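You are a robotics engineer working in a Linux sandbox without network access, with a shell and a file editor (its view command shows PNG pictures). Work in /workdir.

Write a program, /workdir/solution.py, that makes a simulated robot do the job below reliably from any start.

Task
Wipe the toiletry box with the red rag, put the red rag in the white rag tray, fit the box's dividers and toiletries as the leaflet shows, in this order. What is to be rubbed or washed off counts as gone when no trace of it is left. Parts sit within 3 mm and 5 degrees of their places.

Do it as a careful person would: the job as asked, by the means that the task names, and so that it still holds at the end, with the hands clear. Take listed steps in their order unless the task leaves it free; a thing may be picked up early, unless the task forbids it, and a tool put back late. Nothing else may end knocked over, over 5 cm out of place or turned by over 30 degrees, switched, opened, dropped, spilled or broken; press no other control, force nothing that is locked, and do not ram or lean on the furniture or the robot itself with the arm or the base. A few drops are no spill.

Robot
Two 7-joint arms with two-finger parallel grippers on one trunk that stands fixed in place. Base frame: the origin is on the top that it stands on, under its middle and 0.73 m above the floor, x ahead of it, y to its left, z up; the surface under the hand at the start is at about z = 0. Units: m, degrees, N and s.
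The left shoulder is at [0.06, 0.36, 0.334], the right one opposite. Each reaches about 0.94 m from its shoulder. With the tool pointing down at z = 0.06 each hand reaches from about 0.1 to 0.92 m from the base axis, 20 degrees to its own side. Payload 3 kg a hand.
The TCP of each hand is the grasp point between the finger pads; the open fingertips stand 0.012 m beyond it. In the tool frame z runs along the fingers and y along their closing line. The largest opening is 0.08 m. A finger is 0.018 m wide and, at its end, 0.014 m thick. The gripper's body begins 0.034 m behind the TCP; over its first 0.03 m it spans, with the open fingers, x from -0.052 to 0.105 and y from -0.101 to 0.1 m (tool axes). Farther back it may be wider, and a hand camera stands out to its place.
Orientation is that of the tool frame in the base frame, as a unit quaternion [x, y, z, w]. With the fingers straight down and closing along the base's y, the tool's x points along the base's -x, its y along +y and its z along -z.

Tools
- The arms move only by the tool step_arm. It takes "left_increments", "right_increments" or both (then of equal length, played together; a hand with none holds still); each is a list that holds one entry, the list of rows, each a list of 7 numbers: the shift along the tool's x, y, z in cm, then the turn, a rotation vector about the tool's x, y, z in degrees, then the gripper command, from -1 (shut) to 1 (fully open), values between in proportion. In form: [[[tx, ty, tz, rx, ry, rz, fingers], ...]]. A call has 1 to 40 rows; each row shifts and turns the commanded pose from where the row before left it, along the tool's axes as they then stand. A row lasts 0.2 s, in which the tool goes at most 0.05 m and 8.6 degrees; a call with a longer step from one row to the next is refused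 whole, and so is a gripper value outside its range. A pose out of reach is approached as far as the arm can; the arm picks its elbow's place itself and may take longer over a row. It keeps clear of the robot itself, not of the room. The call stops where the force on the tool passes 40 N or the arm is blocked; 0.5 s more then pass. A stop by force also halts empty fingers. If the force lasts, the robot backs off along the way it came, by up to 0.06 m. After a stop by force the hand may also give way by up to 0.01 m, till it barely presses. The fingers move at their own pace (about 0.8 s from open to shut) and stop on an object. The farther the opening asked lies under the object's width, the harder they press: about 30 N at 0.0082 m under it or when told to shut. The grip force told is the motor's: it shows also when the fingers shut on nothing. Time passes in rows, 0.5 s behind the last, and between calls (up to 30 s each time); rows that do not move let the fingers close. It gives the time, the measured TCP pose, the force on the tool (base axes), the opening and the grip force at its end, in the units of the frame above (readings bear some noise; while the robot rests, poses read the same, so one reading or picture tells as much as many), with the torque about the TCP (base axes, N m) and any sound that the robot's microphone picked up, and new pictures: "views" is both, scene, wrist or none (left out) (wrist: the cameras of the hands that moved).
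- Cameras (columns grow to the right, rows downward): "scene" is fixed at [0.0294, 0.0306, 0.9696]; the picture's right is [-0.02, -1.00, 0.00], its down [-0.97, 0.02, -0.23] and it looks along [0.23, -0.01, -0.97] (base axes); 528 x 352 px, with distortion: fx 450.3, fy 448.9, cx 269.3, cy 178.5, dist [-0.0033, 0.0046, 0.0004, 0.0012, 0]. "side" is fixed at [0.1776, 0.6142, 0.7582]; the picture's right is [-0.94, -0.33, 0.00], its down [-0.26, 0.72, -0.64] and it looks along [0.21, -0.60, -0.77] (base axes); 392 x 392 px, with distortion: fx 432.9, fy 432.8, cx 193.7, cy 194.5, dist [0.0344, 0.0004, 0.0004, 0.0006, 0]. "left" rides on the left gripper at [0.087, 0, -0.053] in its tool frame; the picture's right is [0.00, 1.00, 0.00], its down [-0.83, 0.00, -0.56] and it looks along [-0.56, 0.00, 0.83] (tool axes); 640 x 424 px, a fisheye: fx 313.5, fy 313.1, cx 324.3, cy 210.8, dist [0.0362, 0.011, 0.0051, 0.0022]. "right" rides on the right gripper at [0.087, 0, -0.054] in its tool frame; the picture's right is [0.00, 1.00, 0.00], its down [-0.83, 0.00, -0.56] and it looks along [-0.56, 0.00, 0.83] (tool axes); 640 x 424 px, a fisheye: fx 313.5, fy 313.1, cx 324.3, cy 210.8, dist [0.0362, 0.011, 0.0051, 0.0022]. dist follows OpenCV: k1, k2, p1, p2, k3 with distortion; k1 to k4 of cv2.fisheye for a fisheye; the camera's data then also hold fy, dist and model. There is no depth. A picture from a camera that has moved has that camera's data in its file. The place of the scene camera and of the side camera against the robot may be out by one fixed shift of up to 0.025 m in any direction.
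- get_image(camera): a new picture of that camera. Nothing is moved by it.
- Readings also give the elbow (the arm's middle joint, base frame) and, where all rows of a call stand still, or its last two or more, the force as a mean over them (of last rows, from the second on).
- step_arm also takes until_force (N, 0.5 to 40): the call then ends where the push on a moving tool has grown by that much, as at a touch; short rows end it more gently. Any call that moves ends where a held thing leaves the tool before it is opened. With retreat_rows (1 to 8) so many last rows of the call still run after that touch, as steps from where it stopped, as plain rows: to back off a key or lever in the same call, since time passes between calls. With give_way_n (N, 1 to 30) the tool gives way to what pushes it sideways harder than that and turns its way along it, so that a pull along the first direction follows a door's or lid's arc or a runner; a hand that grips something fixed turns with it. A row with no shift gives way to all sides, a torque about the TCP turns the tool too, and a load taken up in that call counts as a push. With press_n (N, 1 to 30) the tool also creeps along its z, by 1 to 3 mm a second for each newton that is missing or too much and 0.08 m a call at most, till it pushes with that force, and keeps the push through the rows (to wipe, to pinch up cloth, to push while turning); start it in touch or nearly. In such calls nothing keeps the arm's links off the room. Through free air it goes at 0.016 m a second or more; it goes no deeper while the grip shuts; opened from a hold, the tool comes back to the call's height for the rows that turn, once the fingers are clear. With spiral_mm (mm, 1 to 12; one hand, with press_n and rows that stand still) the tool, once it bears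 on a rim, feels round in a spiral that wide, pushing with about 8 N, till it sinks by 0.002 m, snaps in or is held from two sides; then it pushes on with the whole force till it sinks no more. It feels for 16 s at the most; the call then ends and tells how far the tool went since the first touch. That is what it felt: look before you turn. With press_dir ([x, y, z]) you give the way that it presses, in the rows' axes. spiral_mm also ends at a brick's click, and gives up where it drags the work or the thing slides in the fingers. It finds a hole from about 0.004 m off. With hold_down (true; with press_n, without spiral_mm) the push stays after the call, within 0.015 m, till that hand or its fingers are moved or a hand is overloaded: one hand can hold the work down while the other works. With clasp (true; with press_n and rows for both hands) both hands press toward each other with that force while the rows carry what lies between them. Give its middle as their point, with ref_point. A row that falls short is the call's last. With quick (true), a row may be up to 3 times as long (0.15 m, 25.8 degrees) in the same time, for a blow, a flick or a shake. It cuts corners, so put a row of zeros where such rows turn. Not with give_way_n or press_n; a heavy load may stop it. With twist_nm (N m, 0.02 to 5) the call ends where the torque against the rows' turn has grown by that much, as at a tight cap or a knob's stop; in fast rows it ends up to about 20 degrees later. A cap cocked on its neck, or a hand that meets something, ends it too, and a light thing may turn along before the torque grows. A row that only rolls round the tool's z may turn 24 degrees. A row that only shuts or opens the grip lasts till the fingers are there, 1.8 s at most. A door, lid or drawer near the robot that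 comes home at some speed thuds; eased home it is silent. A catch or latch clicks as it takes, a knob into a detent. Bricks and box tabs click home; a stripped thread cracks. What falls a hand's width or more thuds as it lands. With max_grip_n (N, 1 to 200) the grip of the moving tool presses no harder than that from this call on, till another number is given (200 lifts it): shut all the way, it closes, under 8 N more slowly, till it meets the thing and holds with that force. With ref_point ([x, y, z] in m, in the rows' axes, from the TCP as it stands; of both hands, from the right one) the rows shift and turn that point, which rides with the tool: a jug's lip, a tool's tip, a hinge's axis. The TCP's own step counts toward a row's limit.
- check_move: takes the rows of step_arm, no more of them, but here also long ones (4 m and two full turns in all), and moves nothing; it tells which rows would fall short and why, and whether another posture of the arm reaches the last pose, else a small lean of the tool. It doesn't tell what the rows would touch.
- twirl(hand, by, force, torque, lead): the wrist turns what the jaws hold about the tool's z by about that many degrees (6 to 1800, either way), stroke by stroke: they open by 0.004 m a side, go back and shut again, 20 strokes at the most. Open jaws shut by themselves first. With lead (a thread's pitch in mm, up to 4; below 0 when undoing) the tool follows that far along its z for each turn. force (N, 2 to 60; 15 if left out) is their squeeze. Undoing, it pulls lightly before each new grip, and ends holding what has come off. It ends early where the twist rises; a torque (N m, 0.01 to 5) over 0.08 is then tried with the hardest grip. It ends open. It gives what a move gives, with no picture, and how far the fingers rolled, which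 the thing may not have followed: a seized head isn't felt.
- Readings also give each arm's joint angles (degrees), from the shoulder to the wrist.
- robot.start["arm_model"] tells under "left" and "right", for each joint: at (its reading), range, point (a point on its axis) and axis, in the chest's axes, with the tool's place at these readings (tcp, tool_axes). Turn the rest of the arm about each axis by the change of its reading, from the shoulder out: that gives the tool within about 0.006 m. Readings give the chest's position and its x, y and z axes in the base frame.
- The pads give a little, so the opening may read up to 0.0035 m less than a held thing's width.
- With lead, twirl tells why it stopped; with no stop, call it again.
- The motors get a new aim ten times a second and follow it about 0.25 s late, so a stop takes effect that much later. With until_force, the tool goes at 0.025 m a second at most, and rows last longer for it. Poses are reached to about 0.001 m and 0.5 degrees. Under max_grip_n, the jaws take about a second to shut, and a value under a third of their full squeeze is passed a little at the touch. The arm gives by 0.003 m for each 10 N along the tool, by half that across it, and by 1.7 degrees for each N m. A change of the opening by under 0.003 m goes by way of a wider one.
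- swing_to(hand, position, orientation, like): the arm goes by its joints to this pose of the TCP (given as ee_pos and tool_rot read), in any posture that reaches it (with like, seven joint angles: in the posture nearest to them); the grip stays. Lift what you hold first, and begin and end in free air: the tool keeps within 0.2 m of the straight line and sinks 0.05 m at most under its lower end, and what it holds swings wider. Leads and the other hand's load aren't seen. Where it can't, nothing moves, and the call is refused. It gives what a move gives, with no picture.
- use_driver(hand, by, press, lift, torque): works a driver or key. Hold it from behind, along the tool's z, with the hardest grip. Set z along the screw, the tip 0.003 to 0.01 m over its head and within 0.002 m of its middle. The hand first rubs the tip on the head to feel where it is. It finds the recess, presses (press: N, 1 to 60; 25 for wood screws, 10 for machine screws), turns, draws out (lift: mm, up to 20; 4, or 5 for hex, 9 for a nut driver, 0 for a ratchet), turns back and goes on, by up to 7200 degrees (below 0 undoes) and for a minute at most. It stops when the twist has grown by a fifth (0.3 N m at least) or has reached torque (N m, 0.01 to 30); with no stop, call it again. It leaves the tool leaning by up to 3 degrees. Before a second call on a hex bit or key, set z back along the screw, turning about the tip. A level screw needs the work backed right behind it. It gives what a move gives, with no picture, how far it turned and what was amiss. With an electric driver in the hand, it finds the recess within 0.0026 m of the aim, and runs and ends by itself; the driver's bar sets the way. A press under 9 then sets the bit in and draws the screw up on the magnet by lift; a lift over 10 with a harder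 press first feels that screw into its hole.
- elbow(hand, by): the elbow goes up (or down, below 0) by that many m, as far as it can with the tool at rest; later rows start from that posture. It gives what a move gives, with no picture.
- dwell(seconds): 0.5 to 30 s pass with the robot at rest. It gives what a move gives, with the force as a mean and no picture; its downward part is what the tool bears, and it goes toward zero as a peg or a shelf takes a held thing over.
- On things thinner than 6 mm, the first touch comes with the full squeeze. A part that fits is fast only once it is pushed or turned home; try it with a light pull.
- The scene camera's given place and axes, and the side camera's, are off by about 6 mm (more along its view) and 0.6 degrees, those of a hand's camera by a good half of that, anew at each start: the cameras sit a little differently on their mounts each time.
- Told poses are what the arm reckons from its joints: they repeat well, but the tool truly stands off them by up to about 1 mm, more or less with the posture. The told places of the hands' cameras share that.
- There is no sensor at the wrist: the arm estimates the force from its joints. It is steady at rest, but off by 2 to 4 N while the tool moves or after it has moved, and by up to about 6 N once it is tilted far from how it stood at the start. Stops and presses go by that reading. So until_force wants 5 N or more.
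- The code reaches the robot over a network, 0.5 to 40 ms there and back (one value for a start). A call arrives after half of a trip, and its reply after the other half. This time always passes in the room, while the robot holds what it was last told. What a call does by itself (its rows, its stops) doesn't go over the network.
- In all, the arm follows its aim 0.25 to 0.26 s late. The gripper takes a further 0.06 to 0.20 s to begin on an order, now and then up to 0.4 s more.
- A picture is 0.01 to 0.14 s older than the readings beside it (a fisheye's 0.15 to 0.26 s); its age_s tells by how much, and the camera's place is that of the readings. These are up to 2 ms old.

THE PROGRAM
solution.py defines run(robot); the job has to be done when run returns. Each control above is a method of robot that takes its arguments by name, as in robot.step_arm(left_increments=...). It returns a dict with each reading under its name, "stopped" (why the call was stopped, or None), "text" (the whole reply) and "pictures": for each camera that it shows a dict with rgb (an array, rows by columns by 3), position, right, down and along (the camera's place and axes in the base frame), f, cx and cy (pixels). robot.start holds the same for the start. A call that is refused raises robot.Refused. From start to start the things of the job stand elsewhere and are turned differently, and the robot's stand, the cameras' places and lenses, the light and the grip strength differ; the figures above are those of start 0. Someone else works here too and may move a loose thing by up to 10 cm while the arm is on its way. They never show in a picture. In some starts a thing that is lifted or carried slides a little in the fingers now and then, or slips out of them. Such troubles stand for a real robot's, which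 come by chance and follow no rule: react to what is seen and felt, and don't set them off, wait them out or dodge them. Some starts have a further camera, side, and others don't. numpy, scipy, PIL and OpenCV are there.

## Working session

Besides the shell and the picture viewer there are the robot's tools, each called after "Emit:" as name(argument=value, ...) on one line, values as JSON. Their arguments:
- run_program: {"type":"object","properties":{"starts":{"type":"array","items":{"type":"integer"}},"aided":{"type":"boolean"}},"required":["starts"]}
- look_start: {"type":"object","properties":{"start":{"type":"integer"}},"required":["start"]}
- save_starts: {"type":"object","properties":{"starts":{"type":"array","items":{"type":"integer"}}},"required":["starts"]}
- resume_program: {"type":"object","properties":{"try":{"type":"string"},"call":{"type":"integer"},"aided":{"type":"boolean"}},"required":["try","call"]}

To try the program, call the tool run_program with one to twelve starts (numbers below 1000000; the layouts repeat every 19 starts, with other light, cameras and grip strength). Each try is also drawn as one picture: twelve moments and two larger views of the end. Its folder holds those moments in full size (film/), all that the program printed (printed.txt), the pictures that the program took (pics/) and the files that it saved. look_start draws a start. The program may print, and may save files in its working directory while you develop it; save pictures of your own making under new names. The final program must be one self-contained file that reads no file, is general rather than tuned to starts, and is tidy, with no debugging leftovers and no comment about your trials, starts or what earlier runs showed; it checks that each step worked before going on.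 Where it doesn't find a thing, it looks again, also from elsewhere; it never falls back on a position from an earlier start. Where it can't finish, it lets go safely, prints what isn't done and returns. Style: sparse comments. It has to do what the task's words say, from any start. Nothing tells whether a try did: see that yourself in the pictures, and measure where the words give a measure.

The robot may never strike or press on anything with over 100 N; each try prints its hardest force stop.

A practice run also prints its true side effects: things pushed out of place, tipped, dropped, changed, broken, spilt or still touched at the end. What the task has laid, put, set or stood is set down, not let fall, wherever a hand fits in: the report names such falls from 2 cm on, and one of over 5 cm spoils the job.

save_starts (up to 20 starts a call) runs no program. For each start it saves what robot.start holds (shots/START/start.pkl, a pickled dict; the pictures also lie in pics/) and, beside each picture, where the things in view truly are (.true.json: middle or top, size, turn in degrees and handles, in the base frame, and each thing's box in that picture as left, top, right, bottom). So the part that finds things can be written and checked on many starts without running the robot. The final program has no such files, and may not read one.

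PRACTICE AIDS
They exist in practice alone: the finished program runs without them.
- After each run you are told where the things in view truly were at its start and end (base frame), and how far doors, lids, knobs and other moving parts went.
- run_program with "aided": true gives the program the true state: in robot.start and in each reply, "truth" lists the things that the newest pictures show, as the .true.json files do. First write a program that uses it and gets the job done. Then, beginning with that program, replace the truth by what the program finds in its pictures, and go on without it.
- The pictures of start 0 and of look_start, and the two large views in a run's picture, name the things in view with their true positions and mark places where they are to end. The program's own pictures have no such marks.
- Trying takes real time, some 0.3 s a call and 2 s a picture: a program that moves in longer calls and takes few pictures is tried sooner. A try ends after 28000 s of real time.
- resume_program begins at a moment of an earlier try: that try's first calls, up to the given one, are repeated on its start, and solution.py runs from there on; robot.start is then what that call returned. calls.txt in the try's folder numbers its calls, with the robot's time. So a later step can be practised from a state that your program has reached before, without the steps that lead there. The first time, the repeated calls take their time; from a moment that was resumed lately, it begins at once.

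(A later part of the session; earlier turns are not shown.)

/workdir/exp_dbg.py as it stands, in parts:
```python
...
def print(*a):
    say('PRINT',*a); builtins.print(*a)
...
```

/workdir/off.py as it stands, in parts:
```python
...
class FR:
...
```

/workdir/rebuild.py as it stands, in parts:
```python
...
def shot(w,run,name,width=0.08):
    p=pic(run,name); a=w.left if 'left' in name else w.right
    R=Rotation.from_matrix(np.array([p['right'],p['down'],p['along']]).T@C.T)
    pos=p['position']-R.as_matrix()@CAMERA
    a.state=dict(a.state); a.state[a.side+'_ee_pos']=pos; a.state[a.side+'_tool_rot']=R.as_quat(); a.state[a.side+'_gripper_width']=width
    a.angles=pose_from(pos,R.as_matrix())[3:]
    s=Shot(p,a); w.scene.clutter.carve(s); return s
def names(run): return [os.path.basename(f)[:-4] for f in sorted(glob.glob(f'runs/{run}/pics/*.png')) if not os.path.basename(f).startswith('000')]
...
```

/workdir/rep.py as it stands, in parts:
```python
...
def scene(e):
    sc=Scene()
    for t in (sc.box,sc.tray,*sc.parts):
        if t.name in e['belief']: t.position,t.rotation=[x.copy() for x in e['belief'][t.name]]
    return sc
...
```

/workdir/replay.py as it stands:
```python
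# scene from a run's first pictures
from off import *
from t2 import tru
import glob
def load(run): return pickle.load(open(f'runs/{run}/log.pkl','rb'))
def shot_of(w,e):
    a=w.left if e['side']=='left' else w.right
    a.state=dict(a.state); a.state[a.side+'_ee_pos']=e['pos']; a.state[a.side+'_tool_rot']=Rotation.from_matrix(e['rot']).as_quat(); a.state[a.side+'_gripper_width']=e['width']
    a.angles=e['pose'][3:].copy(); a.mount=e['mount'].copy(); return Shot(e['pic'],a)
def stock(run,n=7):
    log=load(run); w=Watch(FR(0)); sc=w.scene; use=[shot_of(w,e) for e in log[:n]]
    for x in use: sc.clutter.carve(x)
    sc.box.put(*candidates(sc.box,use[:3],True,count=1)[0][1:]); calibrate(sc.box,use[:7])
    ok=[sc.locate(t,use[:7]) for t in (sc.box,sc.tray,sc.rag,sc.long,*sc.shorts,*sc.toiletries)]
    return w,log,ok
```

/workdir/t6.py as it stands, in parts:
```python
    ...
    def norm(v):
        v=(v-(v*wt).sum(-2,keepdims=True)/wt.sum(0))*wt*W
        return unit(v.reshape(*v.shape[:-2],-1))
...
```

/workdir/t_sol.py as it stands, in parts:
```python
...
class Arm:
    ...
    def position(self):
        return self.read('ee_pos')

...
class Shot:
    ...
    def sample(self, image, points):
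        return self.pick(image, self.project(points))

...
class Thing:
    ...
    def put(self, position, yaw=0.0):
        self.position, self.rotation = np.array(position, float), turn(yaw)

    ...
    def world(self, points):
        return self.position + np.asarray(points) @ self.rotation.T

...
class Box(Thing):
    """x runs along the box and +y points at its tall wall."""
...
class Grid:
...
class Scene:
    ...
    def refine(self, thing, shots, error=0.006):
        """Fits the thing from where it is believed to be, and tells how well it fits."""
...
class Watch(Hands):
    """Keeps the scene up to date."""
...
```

Emit:
run_program(starts=[147,148,149,150,151,152,153,154,155,156,157,159], aided=false)

```text
start 147: the program ran to its end; ended at 572 s after 324 calls; force stops 0; side effects: none; picture: runs/044_start147/film.png
truly, at the start (base frame, m): red rag middle [0.255, 0.162, 0.017], its own corners [[0.19, 0.218, 0.001], [0.195, 0.17, 0.001], [0.314, 0.078, 0.001], [0.308, 0.234, 0.016]], 43% lying open; toiletry box middle [0.198, -0.045, 0.04], turned -83.0 degrees; white rag tray top [0.385, 0.165, 0.004], turned -90.0 degrees; short divider middle [0.258, -0.24, 0.03], turned 28.0 degrees; short divider middle [0.277, -0.275, 0.03], turned 28.0 degrees; long divider middle [0.296, -0.31, 0.03], turned 28.0 degrees; toner bottle middle [0.351, -0.123, 0.069], turned 145.0 degrees; lotion bottle middle [0.132, -0.22, 0.055], turned 76.0 degrees; balm pot middle [0.441, -0.35, 0.034], turned -8.0 degrees; toiletry leaflet middle [0.571, -0.048, 0.133], turned -91.0 degrees; ring peg middle [0.385, -0.47, 0.028], turned -90.0 degrees; ring peg middle [0.385, -0.51, 0.028], turned -90.0 degrees; ring peg middle [0.385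, -0.55, 0.028], turned -90.0 degrees; tall side middle [0.24, -0.48, 0.081], turned 0.0 degrees; wedge key middle [0.386, -0.586, 0.024], turned 0.0 degrees; tall side middle [0.24, -0.52, 0.081], turned 0.0 degrees
truly, at the end (base frame, m): red rag middle [0.382, 0.176, 0.02], its own corners [[0.433, 0.206, 0.01], [0.351, 0.193, 0.008], [0.402, 0.096, 0.005], [0.444, 0.162, 0.005]], 29% lying open; toiletry box middle [0.203, -0.046, 0.04], turned -83.0 degrees; white rag tray top [0.385, 0.165, 0.004], turned -90.0 degrees; short divider middle [0.207, -0.081, 0.028], turned -173.0 degrees; short divider middle [0.199, -0.012, 0.028], turned -173.0 degrees; long divider middle [0.203, -0.047, 0.028], turned 97.0 degrees; toner bottle middle [0.228, 0.028, 0.075], turned 97.0 degrees; lotion bottle middle [0.246, -0.113, 0.061], turned 53.0 degrees; balm pot middle [0.171, -0.051, 0.04], turned 29.0 degrees; upper divider middle [0.24, -0.56, 0.068], turned 0.0 degrees; tall side middle [0.24, -0.52, 0.081], turned 0.0 degrees; tall side middle [0.24, -0.48, 0.081], turned 0.0 degrees; low wall middle [0.24, -0.6, 0.049], turned 0.0 degrees; low wall middle [0.24, -0.64, 0.049], turned 0.0 degrees; ring peg middle [0.385, -0.55, 0.028], turned -90.0 degrees; wedge key middle [0.386, -0.586, 0.024], turned 0.0 degrees
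Trying again: the fingers did not get the lotion bottle

start 148: the program ran to its end; ended at 590 s after 325 calls; force stops 0; side effects: none; picture: runs/044_start148/film.png
truly, at the start (base frame, m): red rag middle [0.305, 0.262, 0.016], its own corners [[0.237, 0.318, 0.001], [0.245, 0.27, 0.001], [0.367, 0.179, 0.001], [0.366, 0.333, 0.001]], 43% lying open; toiletry box middle [0.27, 0.03, 0.04], turned -92.0 degrees; white rag tray top [0.445, 0.243, 0.004], turned -91.0 degrees; short divider middle [0.278, -0.149, 0.03], turned 4.0 degrees; short divider middle [0.281, -0.188, 0.03], turned 4.0 degrees; long divider middle [0.284, -0.228, 0.03], turned 4.0 degrees; toner bottle middle [0.424, -0.172, 0.069], turned 43.0 degrees; lotion bottle middle [0.497, -0.207, 0.055], turned -178.0 degrees; balm pot middle [0.344, -0.302, 0.034], turned -126.0 degrees; toiletry leaflet middle [0.631, 0.079, 0.133], turned -90.0 degrees; white rag tray middle [0.445, 0.243, 0.013], turned -91.0 degrees; ring peg middle [0.435, -0.37, 0.028], turned -90.0 degrees; ring peg middle [0.435, -0.41, 0.028], turned -90.0 degrees; tall side middle [0.29, -0.38, 0.081], turned 0.0 degrees; divider holder middle [0.281, -0.188, 0.01], turned 4.0 degrees; ring peg middle [0.435, -0.45, 0.028], turned -90.0 degrees
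truly, at the end (base frame, m): red rag middle [0.446, 0.238, 0.024], its own corners [[0.438, 0.246, 0.009], [0.452, 0.19, 0.005], [0.433, 0.262, 0.005], [0.394, 0.272, 0.005]], 22% lying open; toiletry box middle [0.271, 0.028, 0.04], turned -91.0 degrees; white rag tray top [0.445, 0.243, 0.004], turned -91.0 degrees; short divider middle [0.272, 0.063, 0.028], turned -1.0 degrees; short divider middle [0.27, -0.006, 0.028], turned 179.0 degrees; long divider middle [0.271, 0.028, 0.028], turned -91.0 degrees; toner bottle middle [0.306, 0.097, 0.075], turned -1.0 degrees; lotion bottle middle [0.302, -0.043, 0.061], turned 169.0 degrees; balm pot middle [0.237, 0.029, 0.04], turned 172.0 degrees; low wall middle [0.29, -0.58, 0.049], turned 0.0 degrees; low wall middle [0.29, -0.54, 0.049], turned 0.0 degrees; upper divider middle [0.29, -0.46, 0.068], turned 0.0 degrees; low wall middle [0.29, -0.5, 0.049], turned 0.0 degrees; tall side middle [0.29, -0.42, 0.081], turned 0.0 degrees; drawer knob middle [0.435, -0.563, 0.028], turned 90.0 degrees; drawer knob middle [0.435, -0.61, 0.028], turned 90.0 degrees
Trying again: the rag is not wholly in its tray
Trying again: the toner bottle slipped out

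start 149: the program ran to its end; ended at 547 s after 297 calls; force stops 0; side effects: none; picture: runs/044_start149/film.png
truly, at the start (base frame, m): red rag middle [0.305, 0.262, 0.017], its own corners [[0.24, 0.318, 0.001], [0.245, 0.27, 0.001], [0.364, 0.178, 0.001], [0.358, 0.334, 0.016]], 43% lying open; toiletry box middle [0.258, 0.046, 0.04], turned -96.0 degrees; white rag tray top [0.435, 0.265, 0.004], turned -90.0 degrees; short divider middle [0.35, -0.14, 0.03], turned -24.0 degrees; short divider middle [0.334, -0.177, 0.03], turned -24.0 degrees; long divider middle [0.318, -0.213, 0.03], turned -24.0 degrees; toner bottle middle [0.414, -0.041, 0.069], turned -22.0 degrees; lotion bottle middle [0.463, -0.29, 0.055], turned 54.0 degrees; balm pot middle [0.334, -0.314, 0.034], turned -97.0 degrees; white rag tray middle [0.435, 0.265, 0.013], turned -90.0 degrees; toiletry leaflet middle [0.629, 0.03, 0.133], turned -90.0 degrees; ring peg middle [0.435, -0.37, 0.028], turned -90.0 degrees; divider holder middle [0.334, -0.177, 0.01], turned -24.0 degrees; ring peg middle [0.435, -0.41, 0.028], turned -90.0 degrees; tall side middle [0.29, -0.38, 0.081], turned 0.0 degrees; ring peg middle [0.435, -0.45, 0.028], turned -90.0 degrees
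truly, at the end (base frame, m): red rag middle [0.433, 0.258, 0.02], its own corners [[0.421, 0.281, 0.005], [0.452, 0.206, 0.007], [0.441, 0.308, 0.032], [0.392, 0.301, 0.005]], 28% lying open; toiletry box middle [0.259, 0.043, 0.04], turned -96.0 degrees; white rag tray top [0.435, 0.265, 0.004], turned -90.0 degrees; short divider middle [0.263, 0.077, 0.028], turned -6.0 degrees; short divider middle [0.256, 0.009, 0.028], turned 174.0 degrees; long divider middle [0.26, 0.043, 0.028], turned 84.0 degrees; toner bottle middle [0.301, 0.11, 0.075], turned -97.0 degrees; lotion bottle middle [0.285, -0.03, 0.061], turned 48.0 degrees; balm pot middle [0.227, 0.046, 0.04], turned -133.0 degrees; low wall middle [0.29, -0.58, 0.049], turned 0.0 degrees; low wall middle [0.29, -0.54, 0.049], turned 0.0 degrees; upper divider middle [0.29, -0.46, 0.068], turned 0.0 degrees; low wall middle [0.29, -0.5, 0.049], turned 0.0 degrees; tall side middle [0.29, -0.42, 0.081], turned 0.0 degrees; drawer knob middle [0.435, -0.563, 0.028], turned 90.0 degrees; drawer knob middle [0.435, -0.61, 0.028], turned 90.0 degrees

start 150: the program ran to its end; ended at 533 s after 302 calls; force stops 0; side effects: none; picture: runs/044_start150/film.png
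truly, at the start (base frame, m): red rag middle [0.255, 0.362, 0.017], its own corners [[0.19, 0.418, 0.001], [0.195, 0.37, 0.001], [0.314, 0.278, 0.001], [0.307, 0.434, 0.016]], 43% lying open; toiletry box middle [0.235, 0.121, 0.04], turned -87.0 degrees; white rag tray top [0.385, 0.365, 0.004], turned -90.0 degrees; short divider middle [0.13, -0.038, 0.03], turned -1.0 degrees; short divider middle [0.129, -0.078, 0.03], turned -1.0 degrees; long divider middle [0.129, -0.118, 0.03], turned -1.0 degrees; toner bottle middle [0.372, 0.101, 0.069], turned -130.0 degrees; lotion bottle middle [0.287, -0.077, 0.055], turned -106.0 degrees; balm pot middle [0.458, -0.174, 0.034], turned 133.0 degrees; toiletry leaflet middle [0.573, 0.106, 0.133], turned -88.0 degrees; white rag tray middle [0.385, 0.365, 0.013], turned -90.0 degrees; ring peg middle [0.385, -0.27, 0.028], turned -90.0 degrees
truly, at the end (base frame, m): red rag middle [0.393, 0.372, 0.023], its own corners [[0.437, 0.337, 0.016], [0.4, 0.426, 0.005], [0.352, 0.33, 0.005], [0.411, 0.306, 0.005]], 25% lying open; toiletry box middle [0.236, 0.119, 0.04], turned -88.0 degrees; white rag tray top [0.385, 0.365, 0.004], turned -90.0 degrees; short divider middle [0.235, 0.153, 0.028], turned -178.0 degrees; short divider middle [0.237, 0.085, 0.028], turned -178.0 degrees; long divider middle [0.236, 0.119, 0.028], turned -88.0 degrees; toner bottle middle [0.266, 0.191, 0.075], turned -178.0 degrees; lotion bottle middle [0.271, 0.05, 0.061], turned -104.0 degrees; balm pot middle [0.203, 0.117, 0.04], turned 136.0 degrees; drawer knob middle [0.385, -0.51, 0.028], turned 90.0 degrees; low wall middle [0.24, -0.48, 0.049], turned 0.0 degrees; drawer knob middle [0.385, -0.463, 0.028], turned 90.0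 degrees; low wall middle [0.24, -0.44, 0.049], turned 0.0 degrees; cubby base middle [0.332, -0.68, 0.009], turned -90.0 degrees; cubby leaflet middle [0.569, -0.48, 0.133], turned -90.0 degrees; low wall middle [0.24, -0.4, 0.049], turned 0.0 degrees

start 151: the program ran to its end; ended at 523 s after 277 calls; force stops 0; side effects: none; picture: runs/044_start151/film.png
truly, at the start (base frame, m): red rag middle [0.305, 0.361, 0.017], its own corners [[0.24, 0.418, 0.001], [0.245, 0.37, 0.001], [0.367, 0.28, 0.001], [0.36, 0.43, 0.009]], 42% lying open; toiletry box middle [0.329, 0.133, 0.04], turned -8.0 degrees; white rag tray top [0.441, 0.355, 0.004], turned -88.0 degrees; short divider middle [0.263, -0.024, 0.03], turned -11.0 degrees; short divider middle [0.255, -0.063, 0.03], turned -11.0 degrees; long divider middle [0.248, -0.102, 0.03], turned -11.0 degrees; toner bottle middle [0.413, -0.02, 0.069], turned -114.0 degrees; lotion bottle middle [0.366, -0.19, 0.055], turned 169.0 degrees; balm pot middle [0.165, -0.196, 0.034], turned 119.0 degrees; toiletry leaflet middle [0.629, 0.127, 0.133], turned -91.0 degrees; ring peg middle [0.435, -0.27, 0.028], turned -90.0 degrees; white rag tray middle [0.441, 0.355, 0.013], turned -88.0 degrees; ring peg middle [0.435, -0.31, 0.028], turned -90.0 degrees; ring peg middle [0.435, -0.35, 0.028], turned -90.0 degrees; tall side middle [0.29, -0.28, 0.081], turned 0.0 degrees; divider holder middle [0.255, -0.063, 0.01], turned -11.0 degrees
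truly, at the end (base frame, m): red rag middle [0.444, 0.334, 0.021], its own corners [[0.404, 0.321, 0.007], [0.467, 0.3, 0.005], [0.448, 0.405, 0.005], [0.381, 0.345, 0.005]], 27% lying open; toiletry box middle [0.329, 0.133, 0.04], turned -8.0 degrees; white rag tray top [0.441, 0.355, 0.004], turned -88.0 degrees; short divider middle [0.363, 0.128, 0.028], turned -98.0 degrees; short divider middle [0.295, 0.138, 0.028], turned -98.0 degrees; long divider middle [0.329, 0.133, 0.028], turned -8.0 degrees; toner bottle middle [0.264, 0.174, 0.075], turned 82.0 degrees; lotion bottle middle [0.404, 0.157, 0.061], turned -139.0 degrees; balm pot middle [0.325, 0.1, 0.04], turned -100.0 degrees; low wall middle [0.29, -0.48, 0.049], turned 0.0 degrees; low wall middle [0.29, -0.44, 0.049], turned 0.0 degrees; drawer knob middle [0.435, -0.51, 0.028], turned 90.0 degrees; drawer knob middle [0.435, -0.463, 0.028], turned 90.0 degrees; low wall middle [0.29, -0.4, 0.049], turned 0.0 degrees; cubby base middle [0.382, -0.68, 0.009], turned -90.0 degrees; upper divider middle [0.29, -0.36, 0.068], turned 0.0 degrees

start 152: the program ran to its end; ended at 655 s after 458 calls; force stops 0; side effects: none; picture: runs/044_start152/film.png
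truly, at the start (base frame, m): red rag middle [0.255, 0.262, 0.016], its own corners [[0.189, 0.319, 0.001], [0.195, 0.27, 0.001], [0.317, 0.179, 0.001], [0.317, 0.321, 0.003]], 42% lying open; toiletry box middle [0.232, 0.005, 0.04], turned 8.0 degrees; white rag tray top [0.39, 0.295, 0.004], turned -91.0 degrees; short divider middle [0.285, -0.129, 0.03], turned -7.0 degrees; short divider middle [0.281, -0.169, 0.03], turned -7.0 degrees; long divider middle [0.276, -0.209, 0.03], turned -7.0 degrees; toner bottle middle [0.319, -0.285, 0.069], turned 85.0 degrees; lotion bottle middle [0.407, -0.053, 0.055], turned 87.0 degrees; balm pot middle [0.184, -0.281, 0.034], turned -88.0 degrees; toiletry leaflet middle [0.577, 0.017, 0.133], turned -90.0 degrees; ring peg middle [0.385, -0.37, 0.028], turned -90.0 degrees; white rag tray middle [0.39, 0.295, 0.013], turned -91.0 degrees; ring peg middle [0.385, -0.41, 0.028], turned -90.0 degrees; ring peg middle [0.385, -0.45, 0.028], turned -90.0 degrees; cubby leaflet middle [0.569, -0.58, 0.133], turned -90.0 degrees; wedge key middle [0.386, -0.486, 0.024], turned 0.0 degrees
truly, at the end (base frame, m): red rag middle [0.382, 0.309, 0.021], its own corners [[0.431, 0.308, 0.006], [0.359, 0.35, 0.005], [0.325, 0.273, 0.005], [0.445, 0.286, 0.005]], 35% lying open; toiletry box middle [0.232, 0.008, 0.04], turned 7.0 degrees; white rag tray top [0.39, 0.295, 0.004], turned -91.0 degrees; short divider middle [0.198, 0.004, 0.028], turned -83.0 degrees; short divider middle [0.267, 0.012, 0.028], turned 97.0 degrees; long divider middle [0.232, 0.008, 0.028], turned 7.0 degrees; toner bottle middle [0.158, 0.033, 0.075], turned 8.0 degrees; lotion bottle middle [0.298, 0.049, 0.061], turned 0.0 degrees; balm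 pot middle [0.236, -0.024, 0.04], turned -81.0 degrees; low wall middle [0.24, -0.58, 0.049], turned 0.0 degrees; low wall middle [0.24, -0.54, 0.049], turned 0.0 degrees; upper divider middle [0.24, -0.46, 0.068], turned 0.0 degrees; drawer knob middle [0.385, -0.563, 0.028], turned 90.0 degrees; drawer knob middle [0.385, -0.61, 0.028], turned 90.0 degrees; low wall middle [0.24, -0.5, 0.049], turned 0.0 degrees; tall side middle [0.24, -0.42, 0.081], turned 0.0 degrees
Trying again: the first short divider slid in the fingers
Trying again: the second short divider slid in the fingers

start 153: the program ran to its end; ended at 524 s after 294 calls; force stops 0; side effects: none; picture: runs/044_start153/film.png
truly, at the start (base frame, m): red rag middle [0.255, 0.312, 0.017], its own corners [[0.19, 0.368, 0.001], [0.195, 0.32, 0.001], [0.314, 0.228, 0.001], [0.308, 0.384, 0.016]], 43% lying open; toiletry box middle [0.203, 0.1, 0.04], turned 11.0 degrees; white rag tray top [0.385, 0.315, 0.004], turned -90.0 degrees; short divider middle [0.197, -0.045, 0.03], turned -9.0 degrees; short divider middle [0.191, -0.084, 0.03], turned -9.0 degrees; long divider middle [0.185, -0.124, 0.03], turned -9.0 degrees; toner bottle middle [0.357, -0.242, 0.069], turned -148.0 degrees; lotion bottle middle [0.43, -0.174, 0.055], turned -163.0 degrees; balm pot middle [0.061, -0.218, 0.034], turned 136.0 degrees; light switch rocker middle [0.685, 0.4, 0.463], turned to 7.0 degrees (shut -7.0, open 7.0); white rag tray middle [0.385, 0.315, 0.013], turned -90.0 degrees; toiletry leaflet middle [0.571, 0.152, 0.133], turned -90.0 degrees; ring peg middle [0.385, -0.32, 0.028], turned -90.0 degrees; ring peg middle [0.385, -0.36, 0.028], turned -90.0 degrees
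truly, at the end (base frame, m): red rag middle [0.377, 0.329, 0.021], its own corners [[0.395, 0.345, 0.01], [0.342, 0.32, 0.005], [0.429, 0.284, 0.005], [0.416, 0.335, 0.005]], 25% lying open; toiletry box middle [0.205, 0.102, 0.04], turned 11.0 degrees; white rag tray top [0.385, 0.315, 0.004], turned -90.0 degrees; short divider middle [0.238, 0.109, 0.028], turned -79.0 degrees; short divider middle [0.171, 0.096, 0.028], turned -79.0 degrees; long divider middle [0.204, 0.102, 0.028], turned 11.0 degrees; toner bottle middle [0.129, 0.12, 0.075], turned 102.0 degrees; lotion bottle middle [0.267, 0.15, 0.061], turned -62.0 degrees; balm pot middle [0.212, 0.07, 0.04], turned 133.0 degrees; low wall middle [0.24, -0.53, 0.049], turned 0.0 degrees; drawer knob middle [0.385, -0.56, 0.028], turned 90.0 degrees; drawer knob middle [0.385, -0.513, 0.028], turned 90.0 degrees; light switch rocker middle [0.685, 0.4, 0.463], turned to 7.0 degrees (shut -7.0, open 7.0); low wall middle [0.24, -0.49, 0.049], turned 0.0 degrees; low wall middle [0.24, -0.45, 0.049], turned 0.0 degrees; upper divider middle [0.24, -0.41, 0.068], turned 0.0 degrees
truly, parts that move: light switch rocker turns from -7 (shut) to 7 (open) degrees: 7 at the start, 7 to 7 on the way, 7 at the end

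start 154: the program ran to its end; ended at 567 s after 299 calls; force stops 0; side effects: none; picture: runs/044_start154/film.png
truly, at the start (base frame, m): red rag middle [0.306, 0.261, 0.017], its own corners [[0.24, 0.317, 0.001], [0.245, 0.27, 0.001], [0.367, 0.178, 0.001], [0.36, 0.331, 0.01]], 42% lying open; toiletry box middle [0.248, 0.027, 0.04], turned -167.0 degrees; white rag tray top [0.438, 0.26, 0.004], turned -90.0 degrees; short divider middle [0.329, -0.151, 0.03], turned -10.0 degrees; short divider middle [0.322, -0.19, 0.03], turned -10.0 degrees; long divider middle [0.315, -0.23, 0.03], turned -10.0 degrees; toner bottle middle [0.471, -0.172, 0.069], turned 147.0 degrees; lotion bottle middle [0.539, -0.286, 0.055], turned -116.0 degrees; balm pot middle [0.33, -0.317, 0.034], turned -3.0 degrees; toiletry leaflet middle [0.629, 0.03, 0.133], turned -90.0 degrees; white rag tray middle [0.438, 0.26, 0.013], turned -90.0 degrees; ring peg middle [0.435, -0.37, 0.028], turned -90.0 degrees; ring peg middle [0.435, -0.41, 0.028], turned -90.0 degrees; divider holder middle [0.322, -0.19, 0.01], turned -10.0 degrees; ring peg middle [0.435, -0.45, 0.028], turned -90.0 degrees; tall side middle [0.29, -0.38, 0.081], turned 0.0 degrees
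truly, at the end (base frame, m): red rag middle [0.443, 0.252, 0.02], its own corners [[0.393, 0.264, 0.005], [0.464, 0.228, 0.007], [0.427, 0.317, 0.023], [0.413, 0.269, 0.005]], 31% lying open; toiletry box middle [0.249, 0.025, 0.04], turned -167.0 degrees; white rag tray top [0.438, 0.26, 0.004], turned -90.0 degrees; short divider middle [0.283, 0.033, 0.028], turned 103.0 degrees; short divider middle [0.216, 0.018, 0.028], turned 103.0 degrees; long divider middle [0.249, 0.025, 0.028], turned 13.0 degrees; toner bottle middle [0.326, 0.009, 0.075], turned 103.0 degrees; lotion bottle middle [0.188, -0.021, 0.061], turned 60.0 degrees; balm pot middle [0.242, 0.058, 0.04], turned -80.0 degrees; low wall middle [0.29, -0.58, 0.049], turned 0.0 degrees; low wall middle [0.29, -0.54, 0.049], turned 0.0 degrees; upper divider middle [0.29, -0.46, 0.068], turned 0.0 degrees; low wall middle [0.29, -0.5, 0.049], turned 0.0 degrees; tall side middle [0.29, -0.42, 0.081], turned 0.0 degrees; drawer knob middle [0.435, -0.563, 0.028], turned 90.0 degrees; drawer knob middle [0.435, -0.61, 0.028], turned 90.0 degrees

start 155: the program ran to its end; ended at 551 s after 321 calls; force stops 0; side effects: none; picture: runs/044_start155/film.png
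truly, at the start (base frame, m): red rag middle [0.306, 0.262, 0.016], its own corners [[0.239, 0.319, 0.001], [0.245, 0.27, 0.001], [0.367, 0.179, 0.001], [0.367, 0.321, 0.003]], 42% lying open; toiletry box middle [0.268, 0.056, 0.04], turned -92.0 degrees; white rag tray top [0.441, 0.317, 0.004], turned -87.0 degrees; short divider middle [0.356, -0.178, 0.03], turned 1.0 degrees; short divider middle [0.356, -0.218, 0.03], turned 1.0 degrees; long divider middle [0.357, -0.258, 0.03], turned 1.0 degrees; toner bottle middle [0.374, -0.097, 0.069], turned 11.0 degrees; lotion bottle middle [0.214, -0.315, 0.055], turned -128.0 degrees; balm pot middle [0.251, -0.111, 0.034], turned 14.0 degrees; white rag tray middle [0.441, 0.317, 0.013], turned -87.0 degrees; toiletry leaflet middle [0.629, 0.03, 0.133], turned -90.0 degrees; divider holder middle [0.356, -0.218, 0.01], turned 1.0 degrees; ring peg middle [0.435, -0.37, 0.028], turned -90.0 degrees; ring peg middle [0.435, -0.41, 0.028], turned -90.0 degrees
truly, at the end (base frame, m): red rag middle [0.444, 0.313, 0.02], its own corners [[0.381, 0.323, 0.013], [0.453, 0.247, 0.005], [0.419, 0.359, 0.006], [0.404, 0.35, 0.007]], 23% lying open; toiletry box middle [0.268, 0.058, 0.04], turned -91.0 degrees; white rag tray top [0.441, 0.317, 0.004], turned -87.0 degrees; short divider middle [0.269, 0.092, 0.028], turned -1.0 degrees; short divider middle [0.267, 0.023, 0.028], turned -1.0 degrees; long divider middle [0.268, 0.057, 0.028], turned -91.0 degrees; toner bottle middle [0.304, 0.127, 0.075], turned -2.0 degrees; lotion bottle middle [0.3, -0.013, 0.061], turned -99.0 degrees; balm pot middle [0.236, 0.057, 0.04], turned 42.0 degrees; low wall middle [0.29, -0.58, 0.049], turned 0.0 degrees; low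 wall middle [0.29, -0.54, 0.049], turned 0.0 degrees; upper divider middle [0.29, -0.46, 0.068], turned 0.0 degrees; low wall middle [0.29, -0.5, 0.049], turned 0.0 degrees; tall side middle [0.29, -0.42, 0.081], turned 0.0 degrees; drawer knob middle [0.435, -0.563, 0.028], turned 90.0 degrees; drawer knob middle [0.435, -0.61, 0.028], turned 90.0 degrees

start 156: the program ran to its end; ended at 628 s after 372 calls; force stops 0; side effects: none; picture: runs/044_start156/film.png
truly, at the start (base frame, m): red rag middle [0.306, 0.362, 0.016], its own corners [[0.238, 0.418, 0.001], [0.245, 0.37, 0.001], [0.366, 0.278, 0.001], [0.37, 0.42, 0.002]], 42% lying open; toiletry box middle [0.205, 0.142, 0.04], turned -21.0 degrees; white rag tray top [0.44, 0.357, 0.004], turned -92.0 degrees; short divider middle [0.234, -0.012, 0.03], turned 4.0 degrees; short divider middle [0.237, -0.052, 0.03], turned 4.0 degrees; long divider middle [0.24, -0.092, 0.03], turned 4.0 degrees; toner bottle middle [0.187, -0.229, 0.069], turned 48.0 degrees; lotion bottle middle [0.396, -0.194, 0.055], turned 121.0 degrees; balm pot middle [0.419, 0.057, 0.034], turned -70.0 degrees; toiletry leaflet middle [0.629, 0.131, 0.133], turned -90.0 degrees; white rag tray middle [0.44, 0.357, 0.013], turned -92.0 degrees
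truly, at the end (base frame, m): red rag middle [0.439, 0.347, 0.022], its own corners [[0.408, 0.383, 0.009], [0.455, 0.292, 0.005], [0.449, 0.414, 0.005], [0.431, 0.397, 0.008]], 22% lying open; toiletry box middle [0.207, 0.143, 0.04], turned -21.0 degrees; white rag tray top [0.44, 0.357, 0.004], turned -92.0 degrees; short divider middle [0.24, 0.131, 0.028], turned 69.0 degrees; short divider middle [0.175, 0.155, 0.028], turned 69.0 degrees; long divider middle [0.207, 0.143, 0.028], turned -21.0 degrees; toner bottle middle [0.153, 0.199, 0.075], turned -20.0 degrees; lotion bottle middle [0.283, 0.149, 0.061], turned 115.0 degrees; balm pot middle [0.194, 0.113, 0.04], turned -75.0 degrees; low wall middle [0.29, -0.48, 0.049], turned 0.0 degrees; low wall middle [0.29, -0.44, 0.049], turned 0.0 degrees; drawer knob middle [0.435, -0.51, 0.028], turned 90.0 degrees; drawer knob middle [0.435, -0.463, 0.028], turned 90.0 degrees; low wall middle [0.29, -0.4, 0.049], turned 0.0 degrees; cubby base middle [0.382, -0.68, 0.009], turned -90.0 degrees; upper divider middle [0.29, -0.36, 0.068], turned 0.0 degrees

start 157: the program ran to its end; ended at 614 s after 353 calls; force stops 0; side effects: none; picture: runs/044_start157/film.png
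truly, at the start (base frame, m): red rag middle [0.305, 0.362, 0.017], its own corners [[0.24, 0.418, 0.001], [0.245, 0.37, 0.001], [0.364, 0.278, 0.001], [0.358, 0.434, 0.016]], 43% lying open; toiletry box middle [0.366, 0.135, 0.04], turned 21.0 degrees; white rag tray top [0.435, 0.365, 0.004], turned -90.0 degrees; short divider middle [0.358, -0.051, 0.03], turned -1.0 degrees; short divider middle [0.357, -0.091, 0.03], turned -1.0 degrees; long divider middle [0.356, -0.131, 0.03], turned -1.0 degrees; toner bottle middle [0.48, -0.026, 0.069], turned -172.0 degrees; lotion bottle middle [0.474, -0.203, 0.055], turned 100.0 degrees; balm pot middle [0.263, -0.19, 0.034], turned -92.0 degrees; toiletry leaflet middle [0.629, 0.13, 0.133], turned -90.0 degrees; white rag tray middle [0.435, 0.365, 0.013], turned -90.0 degrees; divider holder middle [0.357, -0.091, 0.01], turned -1.0 degrees; ring peg middle [0.435, -0.27, 0.028], turned -90.0 degrees; ring peg middle [0.435, -0.31, 0.028], turned -90.0 degrees; tall side middle [0.29, -0.28, 0.081], turned 0.0 degrees
truly, at the end (base frame, m): red rag middle [0.435, 0.356, 0.021], its own corners [[0.379, 0.331, 0.006], [0.475, 0.364, 0.005], [0.462, 0.428, 0.005], [0.386, 0.387, 0.005]], 32% lying open; toiletry box middle [0.365, 0.136, 0.04], turned 21.0 degrees; white rag tray top [0.435, 0.365, 0.004], turned -90.0 degrees; short divider middle [0.397, 0.149, 0.028], turned -69.0 degrees; short divider middle [0.333, 0.124, 0.028], turned -69.0 degrees; long divider middle [0.365, 0.136, 0.028], turned 21.0 degrees; toner bottle middle [0.287, 0.141, 0.075], turned -68.0 degrees; lotion bottle middle [0.419, 0.192, 0.061], turned -16.0 degrees; balm pot middle [0.378, 0.106, 0.04], turned -116.0 degrees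; low wall middle [0.29, -0.48, 0.049], turned 0.0 degrees; low wall middle [0.29, -0.44, 0.049], turned 0.0 degrees; drawer knob middle [0.435, -0.51, 0.028], turned 90.0 degrees; drawer knob middle [0.435, -0.463, 0.028], turned 90.0 degrees; low wall middle [0.29, -0.4, 0.049], turned 0.0 degrees; cubby base middle [0.382, -0.68, 0.009], turned -90.0 degrees; upper divider middle [0.29, -0.36, 0.068], turned 0.0 degrees
Trying again: the lotion bottle slipped out

start 159: the program ran to its end; ended at 582 s after 348 calls; force stops 0; side effects: none; picture: runs/044_start159/film.png
truly, at the start (base frame, m): red rag middle [0.305, 0.262, 0.016], its own corners [[0.238, 0.319, 0.001], [0.245, 0.27, 0.001], [0.369, 0.182, 0.001], [0.37, 0.32, 0.001]], 43% lying open; toiletry box middle [0.239, 0.001, 0.04], turned -179.0 degrees; white rag tray top [0.442, 0.251, 0.004], turned -91.0 degrees; short divider middle [0.249, -0.13, 0.03], turned 5.0 degrees; short divider middle [0.252, -0.169, 0.03], turned 5.0 degrees; long divider middle [0.255, -0.209, 0.03], turned 5.0 degrees; toner bottle middle [0.272, -0.288, 0.069], turned 159.0 degrees; lotion bottle middle [0.418, -0.214, 0.055], turned 14.0 degrees; balm pot middle [0.437, -0.104, 0.034], turned 68.0 degrees; ring peg middle [0.435, -0.37, 0.028], turned -90.0 degrees; toiletry leaflet middle [0.629, 0.03, 0.133], turned -90.0 degrees; ring peg middle [0.435, -0.41, 0.028], turned -90.0 degrees; white rag tray middle [0.442, 0.251, 0.013], turned -91.0 degrees; ring peg middle [0.435, -0.45, 0.028], turned -90.0 degrees; tall side middle [0.29, -0.38, 0.081], turned 0.0 degrees; wedge key middle [0.436, -0.486, 0.024], turned 0.0 degrees
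truly, at the end (base frame, m): red rag middle [0.446, 0.242, 0.021], its own corners [[0.398, 0.22, 0.006], [0.485, 0.244, 0.005], [0.424, 0.292, 0.007], [0.402, 0.263, 0.005]], 31% lying open; toiletry box middle [0.24, -0.002, 0.04], turned -179.0 degrees; white rag tray top [0.442, 0.251, 0.004], turned -91.0 degrees; short divider middle [0.275, -0.001, 0.028], turned -89.0 degrees; short divider middle [0.206, -0.002, 0.028], turned 91.0 degrees; long divider middle [0.241, -0.002, 0.028], turned 1.0 degrees; toner bottle middle [0.312, -0.033, 0.075], turned 1.0 degrees; lotion bottle middle [0.171, -0.036, 0.061], turned -75.0 degrees; balm pot middle [0.24, 0.032, 0.04], turned 70.0 degrees; low wall middle [0.29, -0.58, 0.049], turned 0.0 degrees; low wall middle [0.29, -0.54, 0.049], turned 0.0 degrees; upper divider middle [0.29, -0.46, 0.068], turned 0.0 degrees; low wall middle [0.29, -0.5, 0.049], turned 0.0 degrees; tall side middle [0.29, -0.42, 0.081], turned 0.0 degrees; drawer knob middle [0.435, -0.563, 0.028], turned 90.0 degrees; drawer knob middle [0.435, -0.61, 0.028], turned 90.0 degrees
```

```bash
cd /workdir; cmp solution.py runs/044_start147/solution.py && cat src/*.py | cmp - solution.py && echo "solution.py is the tested clean build"; cat > t80.py <<'EOF'
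import numpy as np
# box, short, short, long, toner, lotion, balm (x, y mm, yaw); tray; rag corners
D={
147:([203,-46,-83],[207,-81,-173],[199,-12,-173],[203,-47,97],[228,28,97],[246,-113,0],[171,-51,0],[385,165,-90],[[433,206],[351,193],[402,96],[444,162]]),
148:([271,28,-91],[272,63,-1],[270,-6,179],[271,28,-91],[306,97,-1],[302,-43,0],[237,29,0],[445,243,-91],[[438,246],[452,190],[433,262],[394,272]]),
149:([259,43,-96],[263,77,-6],[256,9,174],[260,43,84],[301,110,-97],[285,-30,0],[227,46,0],[435,265,-90],[[421,281],[452,206],[441,308],[392,301]]),
150:([236,119,-88],[235,153,-178],[237,85,-178],[236,119,-88],[266,191,-178],[271,50,0],[203,117,0],[385,365,-90],[[437,337],[400,426],[352,330],[411,306]]),
151:([329,133,-8],[363,128,-98],[295,138,-98],[329,133,-8],[264,174,82],[404,157,0],[325,100,0],[441,355,-88],[[404,321],[467,300],[448,405],[381,345]]),
152:([232,8,7],[198,4,-83],[267,12,97],[232,8,7],[158,33,8],[298,49,0],[236,-24,0],[390,295,-91],[[431,308],[359,350],[325,273],[445,286]]),
153:([205,102,11],[238,109,-79],[171,96,-79],[204,102,11],[129,120,102],[267,150,0],[212,70,0],[385,315,-90],[[395,345],[342,320],[429,284],[416,335]]),
154:([249,25,-167],[283,33,103],[216,18,103],[249,25,13],[326,9,103],[188,-21,0],[242,58,0],[438,260,-90],[[393,264],[464,228],[427,317],[413,269]]),
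155:([268,58,-91],[269,92,-1],[267,23,-1],[268,57,-91],[304,127,-2],[300,-13,0],[236,57,0],[441,317,-87],[[381,323],[453,247],[419,359],[404,350]]),
156:([207,143,-21],[240,131,69],[175,155,69],[207,143,-21],[153,199,-20],[283,149,0],[194,113,0],[440,357,-92],[[408,383],[455,292],[449,414],[431,397]]),
157:([365,136,21],[397,149,-69],[333,124,-69],[365,136,21],[287,141,-68],[419,192,0],[378,106,0],[435,365,-90],[[379,331],[475,364],[462,428],[386,387]]),
159:([240,-2,-179],[275,-1,-89],[206,-2,91],[241,-2,1],[312,-33,1],[171,-36,0],[240,32,0],[442,251,-91],[[398,220],[485,244],[424,292],[402,263]]),
}
def loc(o,p):
    a=np.radians(o[2]); return (np.array(p,float)[...,:2]-o[:2])@np.array([[np.cos(a),-np.sin(a)],[np.sin(a),np.cos(a)]])
for k,(b,s1,s2,l,t,lo,ba,tr,rag) in D.items():
    e=[np.linalg.norm(loc(b,s)-[np.sign(loc(b,s)[0])*34.35,0]) for s in (s1,s2)]+[np.linalg.norm(loc(b,p)-g) for p,g in ((l,[0,0]),(t,[-70.2,33]),(lo,[70.2,33]),(ba,[0,-33]))]
    y=[abs((p[2]-b[2]+45)%90-45) for p in (s1,s2,l,t)]
    print(k,'mm',np.round(e,1),'deg',max(y),'rag margin',(np.array([90,70])-abs(loc(tr,rag))).min().round())
EOF
python t80.py; cat t62.py; for d in runs/044_*; do cat $d/printed.txt | sed "s|^|$d: |"; done
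```

```text
solution.py is the tested clean build
147 mm [0.9 0.2 1.  0.9 2.2 1.2] deg 0 rag margin 11.0
148 mm [0.8 0.5 0.  1.  0.8 1.1] deg 0 rag margin 19.0
149 mm [0.4 0.6 1.  1.9 0.6 0.9] deg 1 rag margin 27.0
150 mm [0.4 0.4 0.  0.9 0.4 0.8] deg 0 rag margin 18.0
151 mm [0.2 0.2 0.  1.5 1.4 0.7] deg 0 rag margin 10.0
152 mm [0.2 0.9 0.  0.9 0.5 0.8] deg 1 rag margin 5.0
153 mm [0.8 0.6 1.  1.3 2.3 0.8] deg 1 rag margin 26.0
154 mm [0.6 0.9 0.  1.2 1.9 0.9] deg 0 rag margin 25.0
155 mm [0.5 0.8 1.  1.9 0.3 1.9] deg 1 rag margin 10.0
156 mm [1.  0.3 0.  0.3 1.4 1.4] deg 1 rag margin 26.0
157 mm [0.7 0.3 0.  0.9 0.3 1.4] deg 1 rag margin 14.0
159 mm [0.8 0.7 1.  1.5 0.7 1.2] deg 0 rag margin 27.0
from replay import *
import sys
G=Grid([-0.104,-0.064],[0.104,0.064],0.0008).points+Z*Box.FLOOR
def rect(w,e,nxt):
    sh=shot_of(w,e); b=w.scene.box; b.position,b.rotation=nxt['belief']['toiletry box']
    im=sh.sample(sh.rgb,b.world(G)).swapaxes(0,1); m=np.median(im[30:-30,30:-30]); return np.uint8(np.clip((im/m-.45)*230,0,255))
tiles=[]
for run in sys.argv[1:]:
    log=load(run); w=Watch(FR(0)); [shot_of(w,e) for e in log[:3]]
    tr=open(f'runs/{run}/trace.txt').read().split('\n')
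    k=[i for i,l in enumerate(tr) if 'dust_left' in l][-1]
    n=[int(l.split()[2]) for l in tr[:k] if ' snap ' in l][-1]
    a,b=rect(w,log[5],log[7]),rect(w,log[n],log[n+1]).copy()
    cv2.putText(b,run[9:],(2,14),0,.5,(255,255,0),1); tiles.append(np.hstack([a,b]))
while len(tiles)%3: tiles.append(tiles[0]*0)
cv2.imwrite('v/m.png',np.vstack([np.hstack(tiles[i:i+3]) for i in range(0,len(tiles),3)])[...,::-1])
runs/044_start147: Trying again: the fingers did not get the lotion bottle
runs/044_start148: Trying again: the rag is not wholly in its tray
runs/044_start148: Trying again: the toner bottle slipped out
runs/044_start152: Trying again: the first short divider slid in the fingers
runs/044_start152: Trying again: the second short divider slid in the fingers
runs/044_start157: Trying again: the lotion bottle slipped out
```

```bash
cd /workdir && cat > t81.py <<'EOF'
from rebuild import *
import io,contextlib
with contextlib.redirect_stdout(io.StringIO()): from t80 import D
G=Grid([-0.106,-0.066],[0.106,0.066],0.00068).points+Z*Box.FLOOR
tiles=[]
for k,v in D.items():
    run=f'044_start{k}'; w=Watch(FR(0)); w.scene.clutter.carve=lambda s:None; b=w.scene.box; N=names(run)
    S_=[]
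    for n in N:
        s=shot(w,run,n)
        if s.tcp[2]<.12: break
        S_.append((n,s))
    b.put([v[0][0]/1e3,v[0][1]/1e3,0],float(v[0][2]))
    over=[(n,s) for n,s in S_[7:] if np.linalg.norm(s.origin[:2]-b.position[:2])<.06]
    def rect(s):
        b.put([v[0][0]/1e3,v[0][1]/1e3,0],float(v[0][2])); w.scene.refine(b,[s],.008)
        im=s.sample(s.rgb,b.world(G)).swapaxes(0,1); m=np.median(im[30:-30,30:-30]); return np.uint8(np.clip((im/m-.45)*230,0,255)).copy()
    a,c=rect(S_[5][1]),rect(over[-1][1]); cv2.putText(c,f'{k} {over[-1][0]}',(2,14),0,.5,(255,255,0),1); tiles.append(np.hstack([a,c]))
Image.fromarray(np.vstack([np.hstack(tiles[i:i+2]) for i in range(0,12,2)])).save('v/m.png')
ims=[Image.open(f'runs/044_start{k}/film.png').convert('RGB').crop((960,400,1280,600)).resize((416,260)) for k in D]
Image.fromarray(np.vstack([np.hstack([np.array(i) for i in ims[j:j+3]]) for j in range(0,12,3)])).save('v/a.png')
EOF
python t81.py
```

```text
(no output)
```

View /workdir/v/m.png

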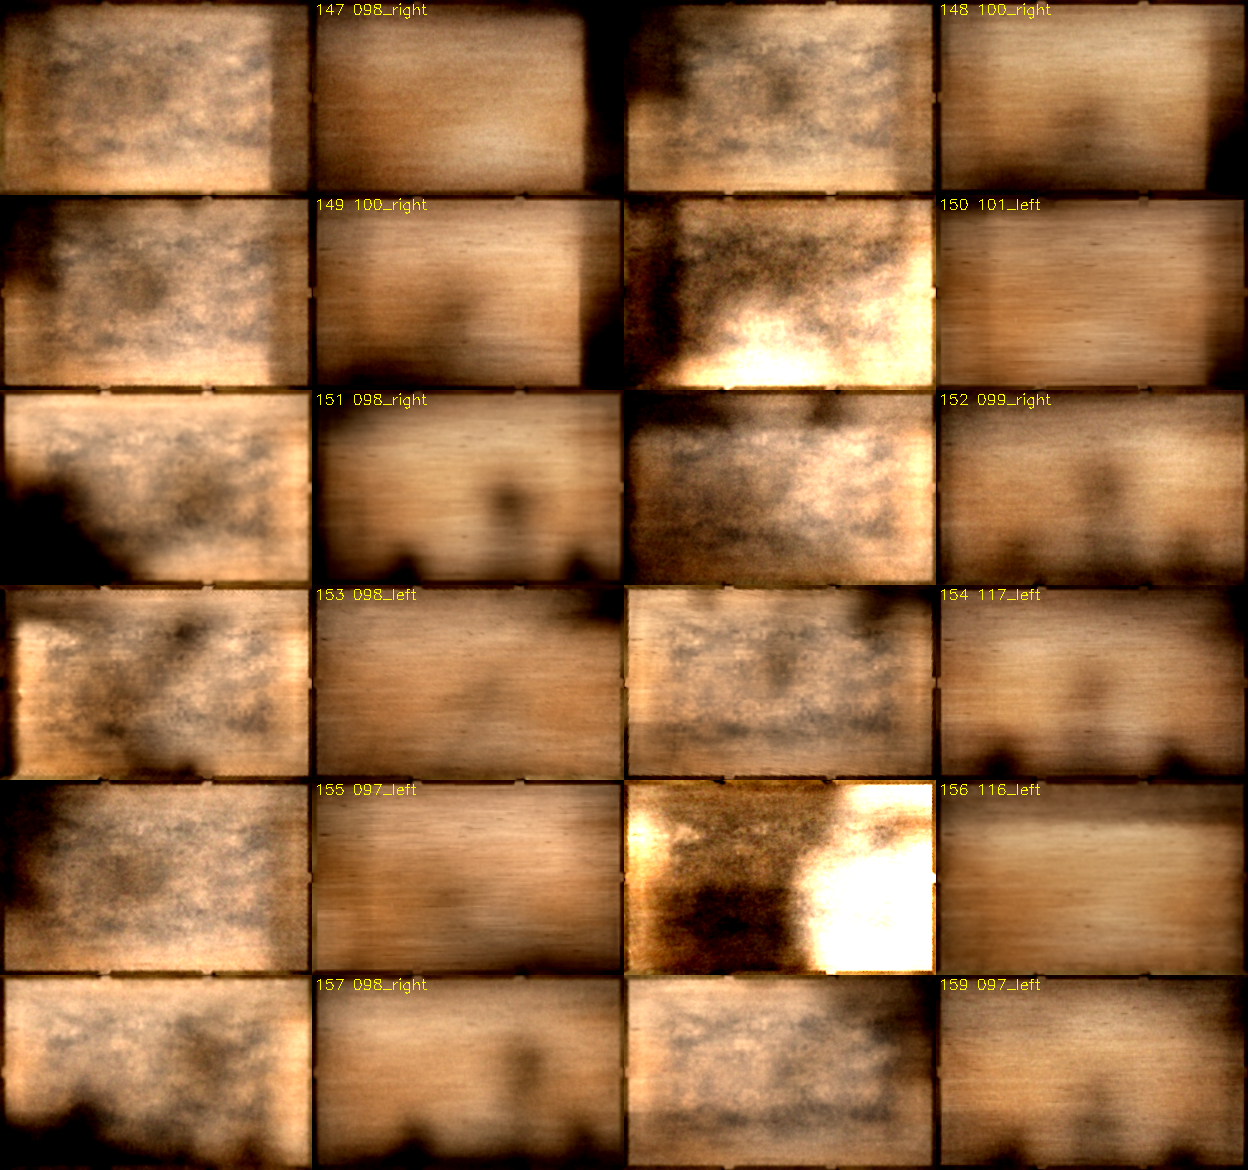

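View /workdir/v/a.png

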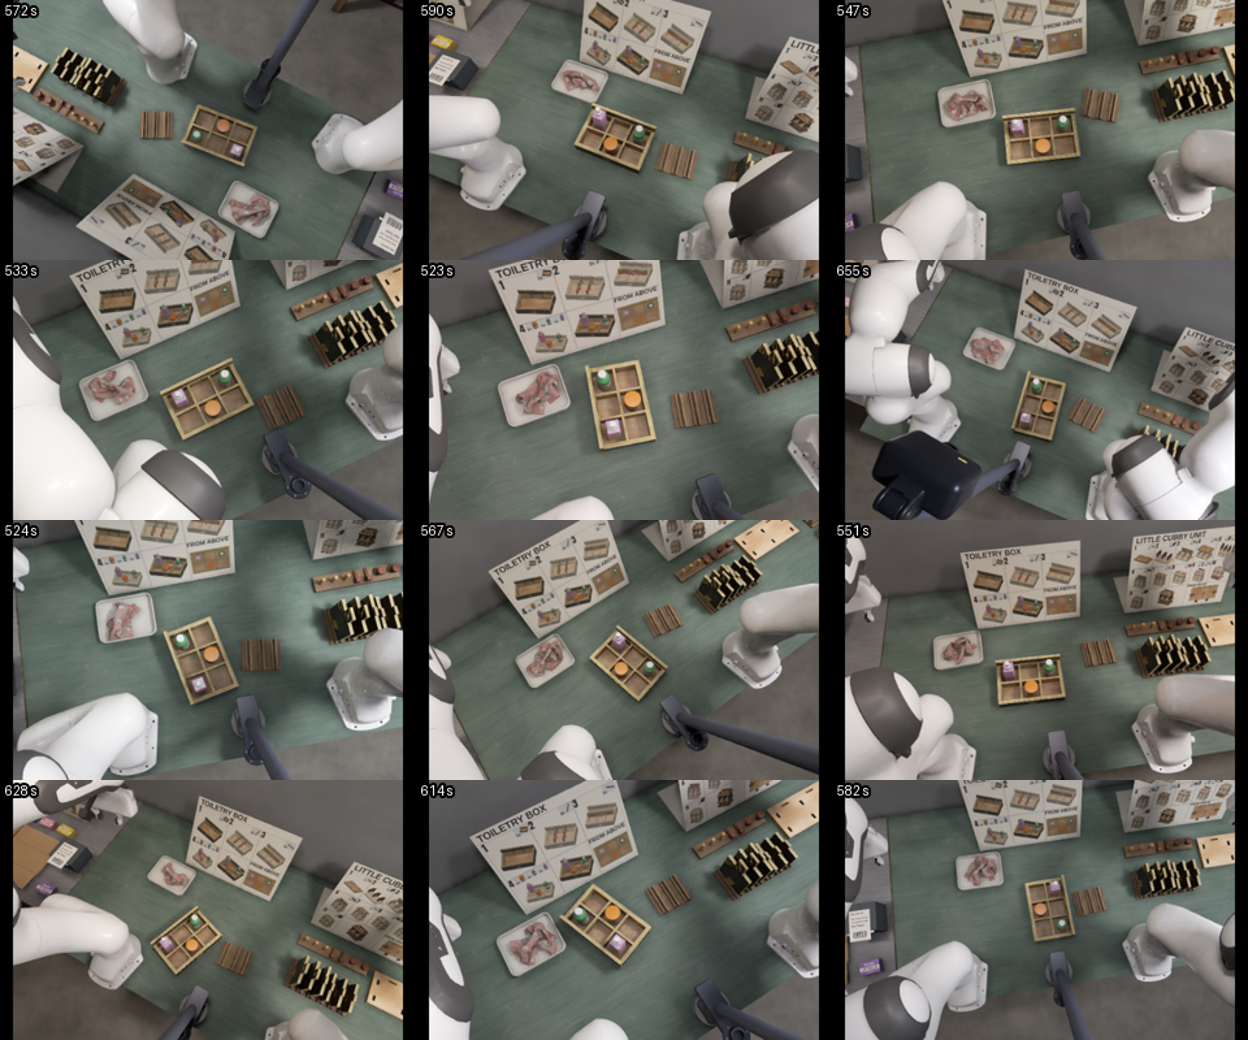

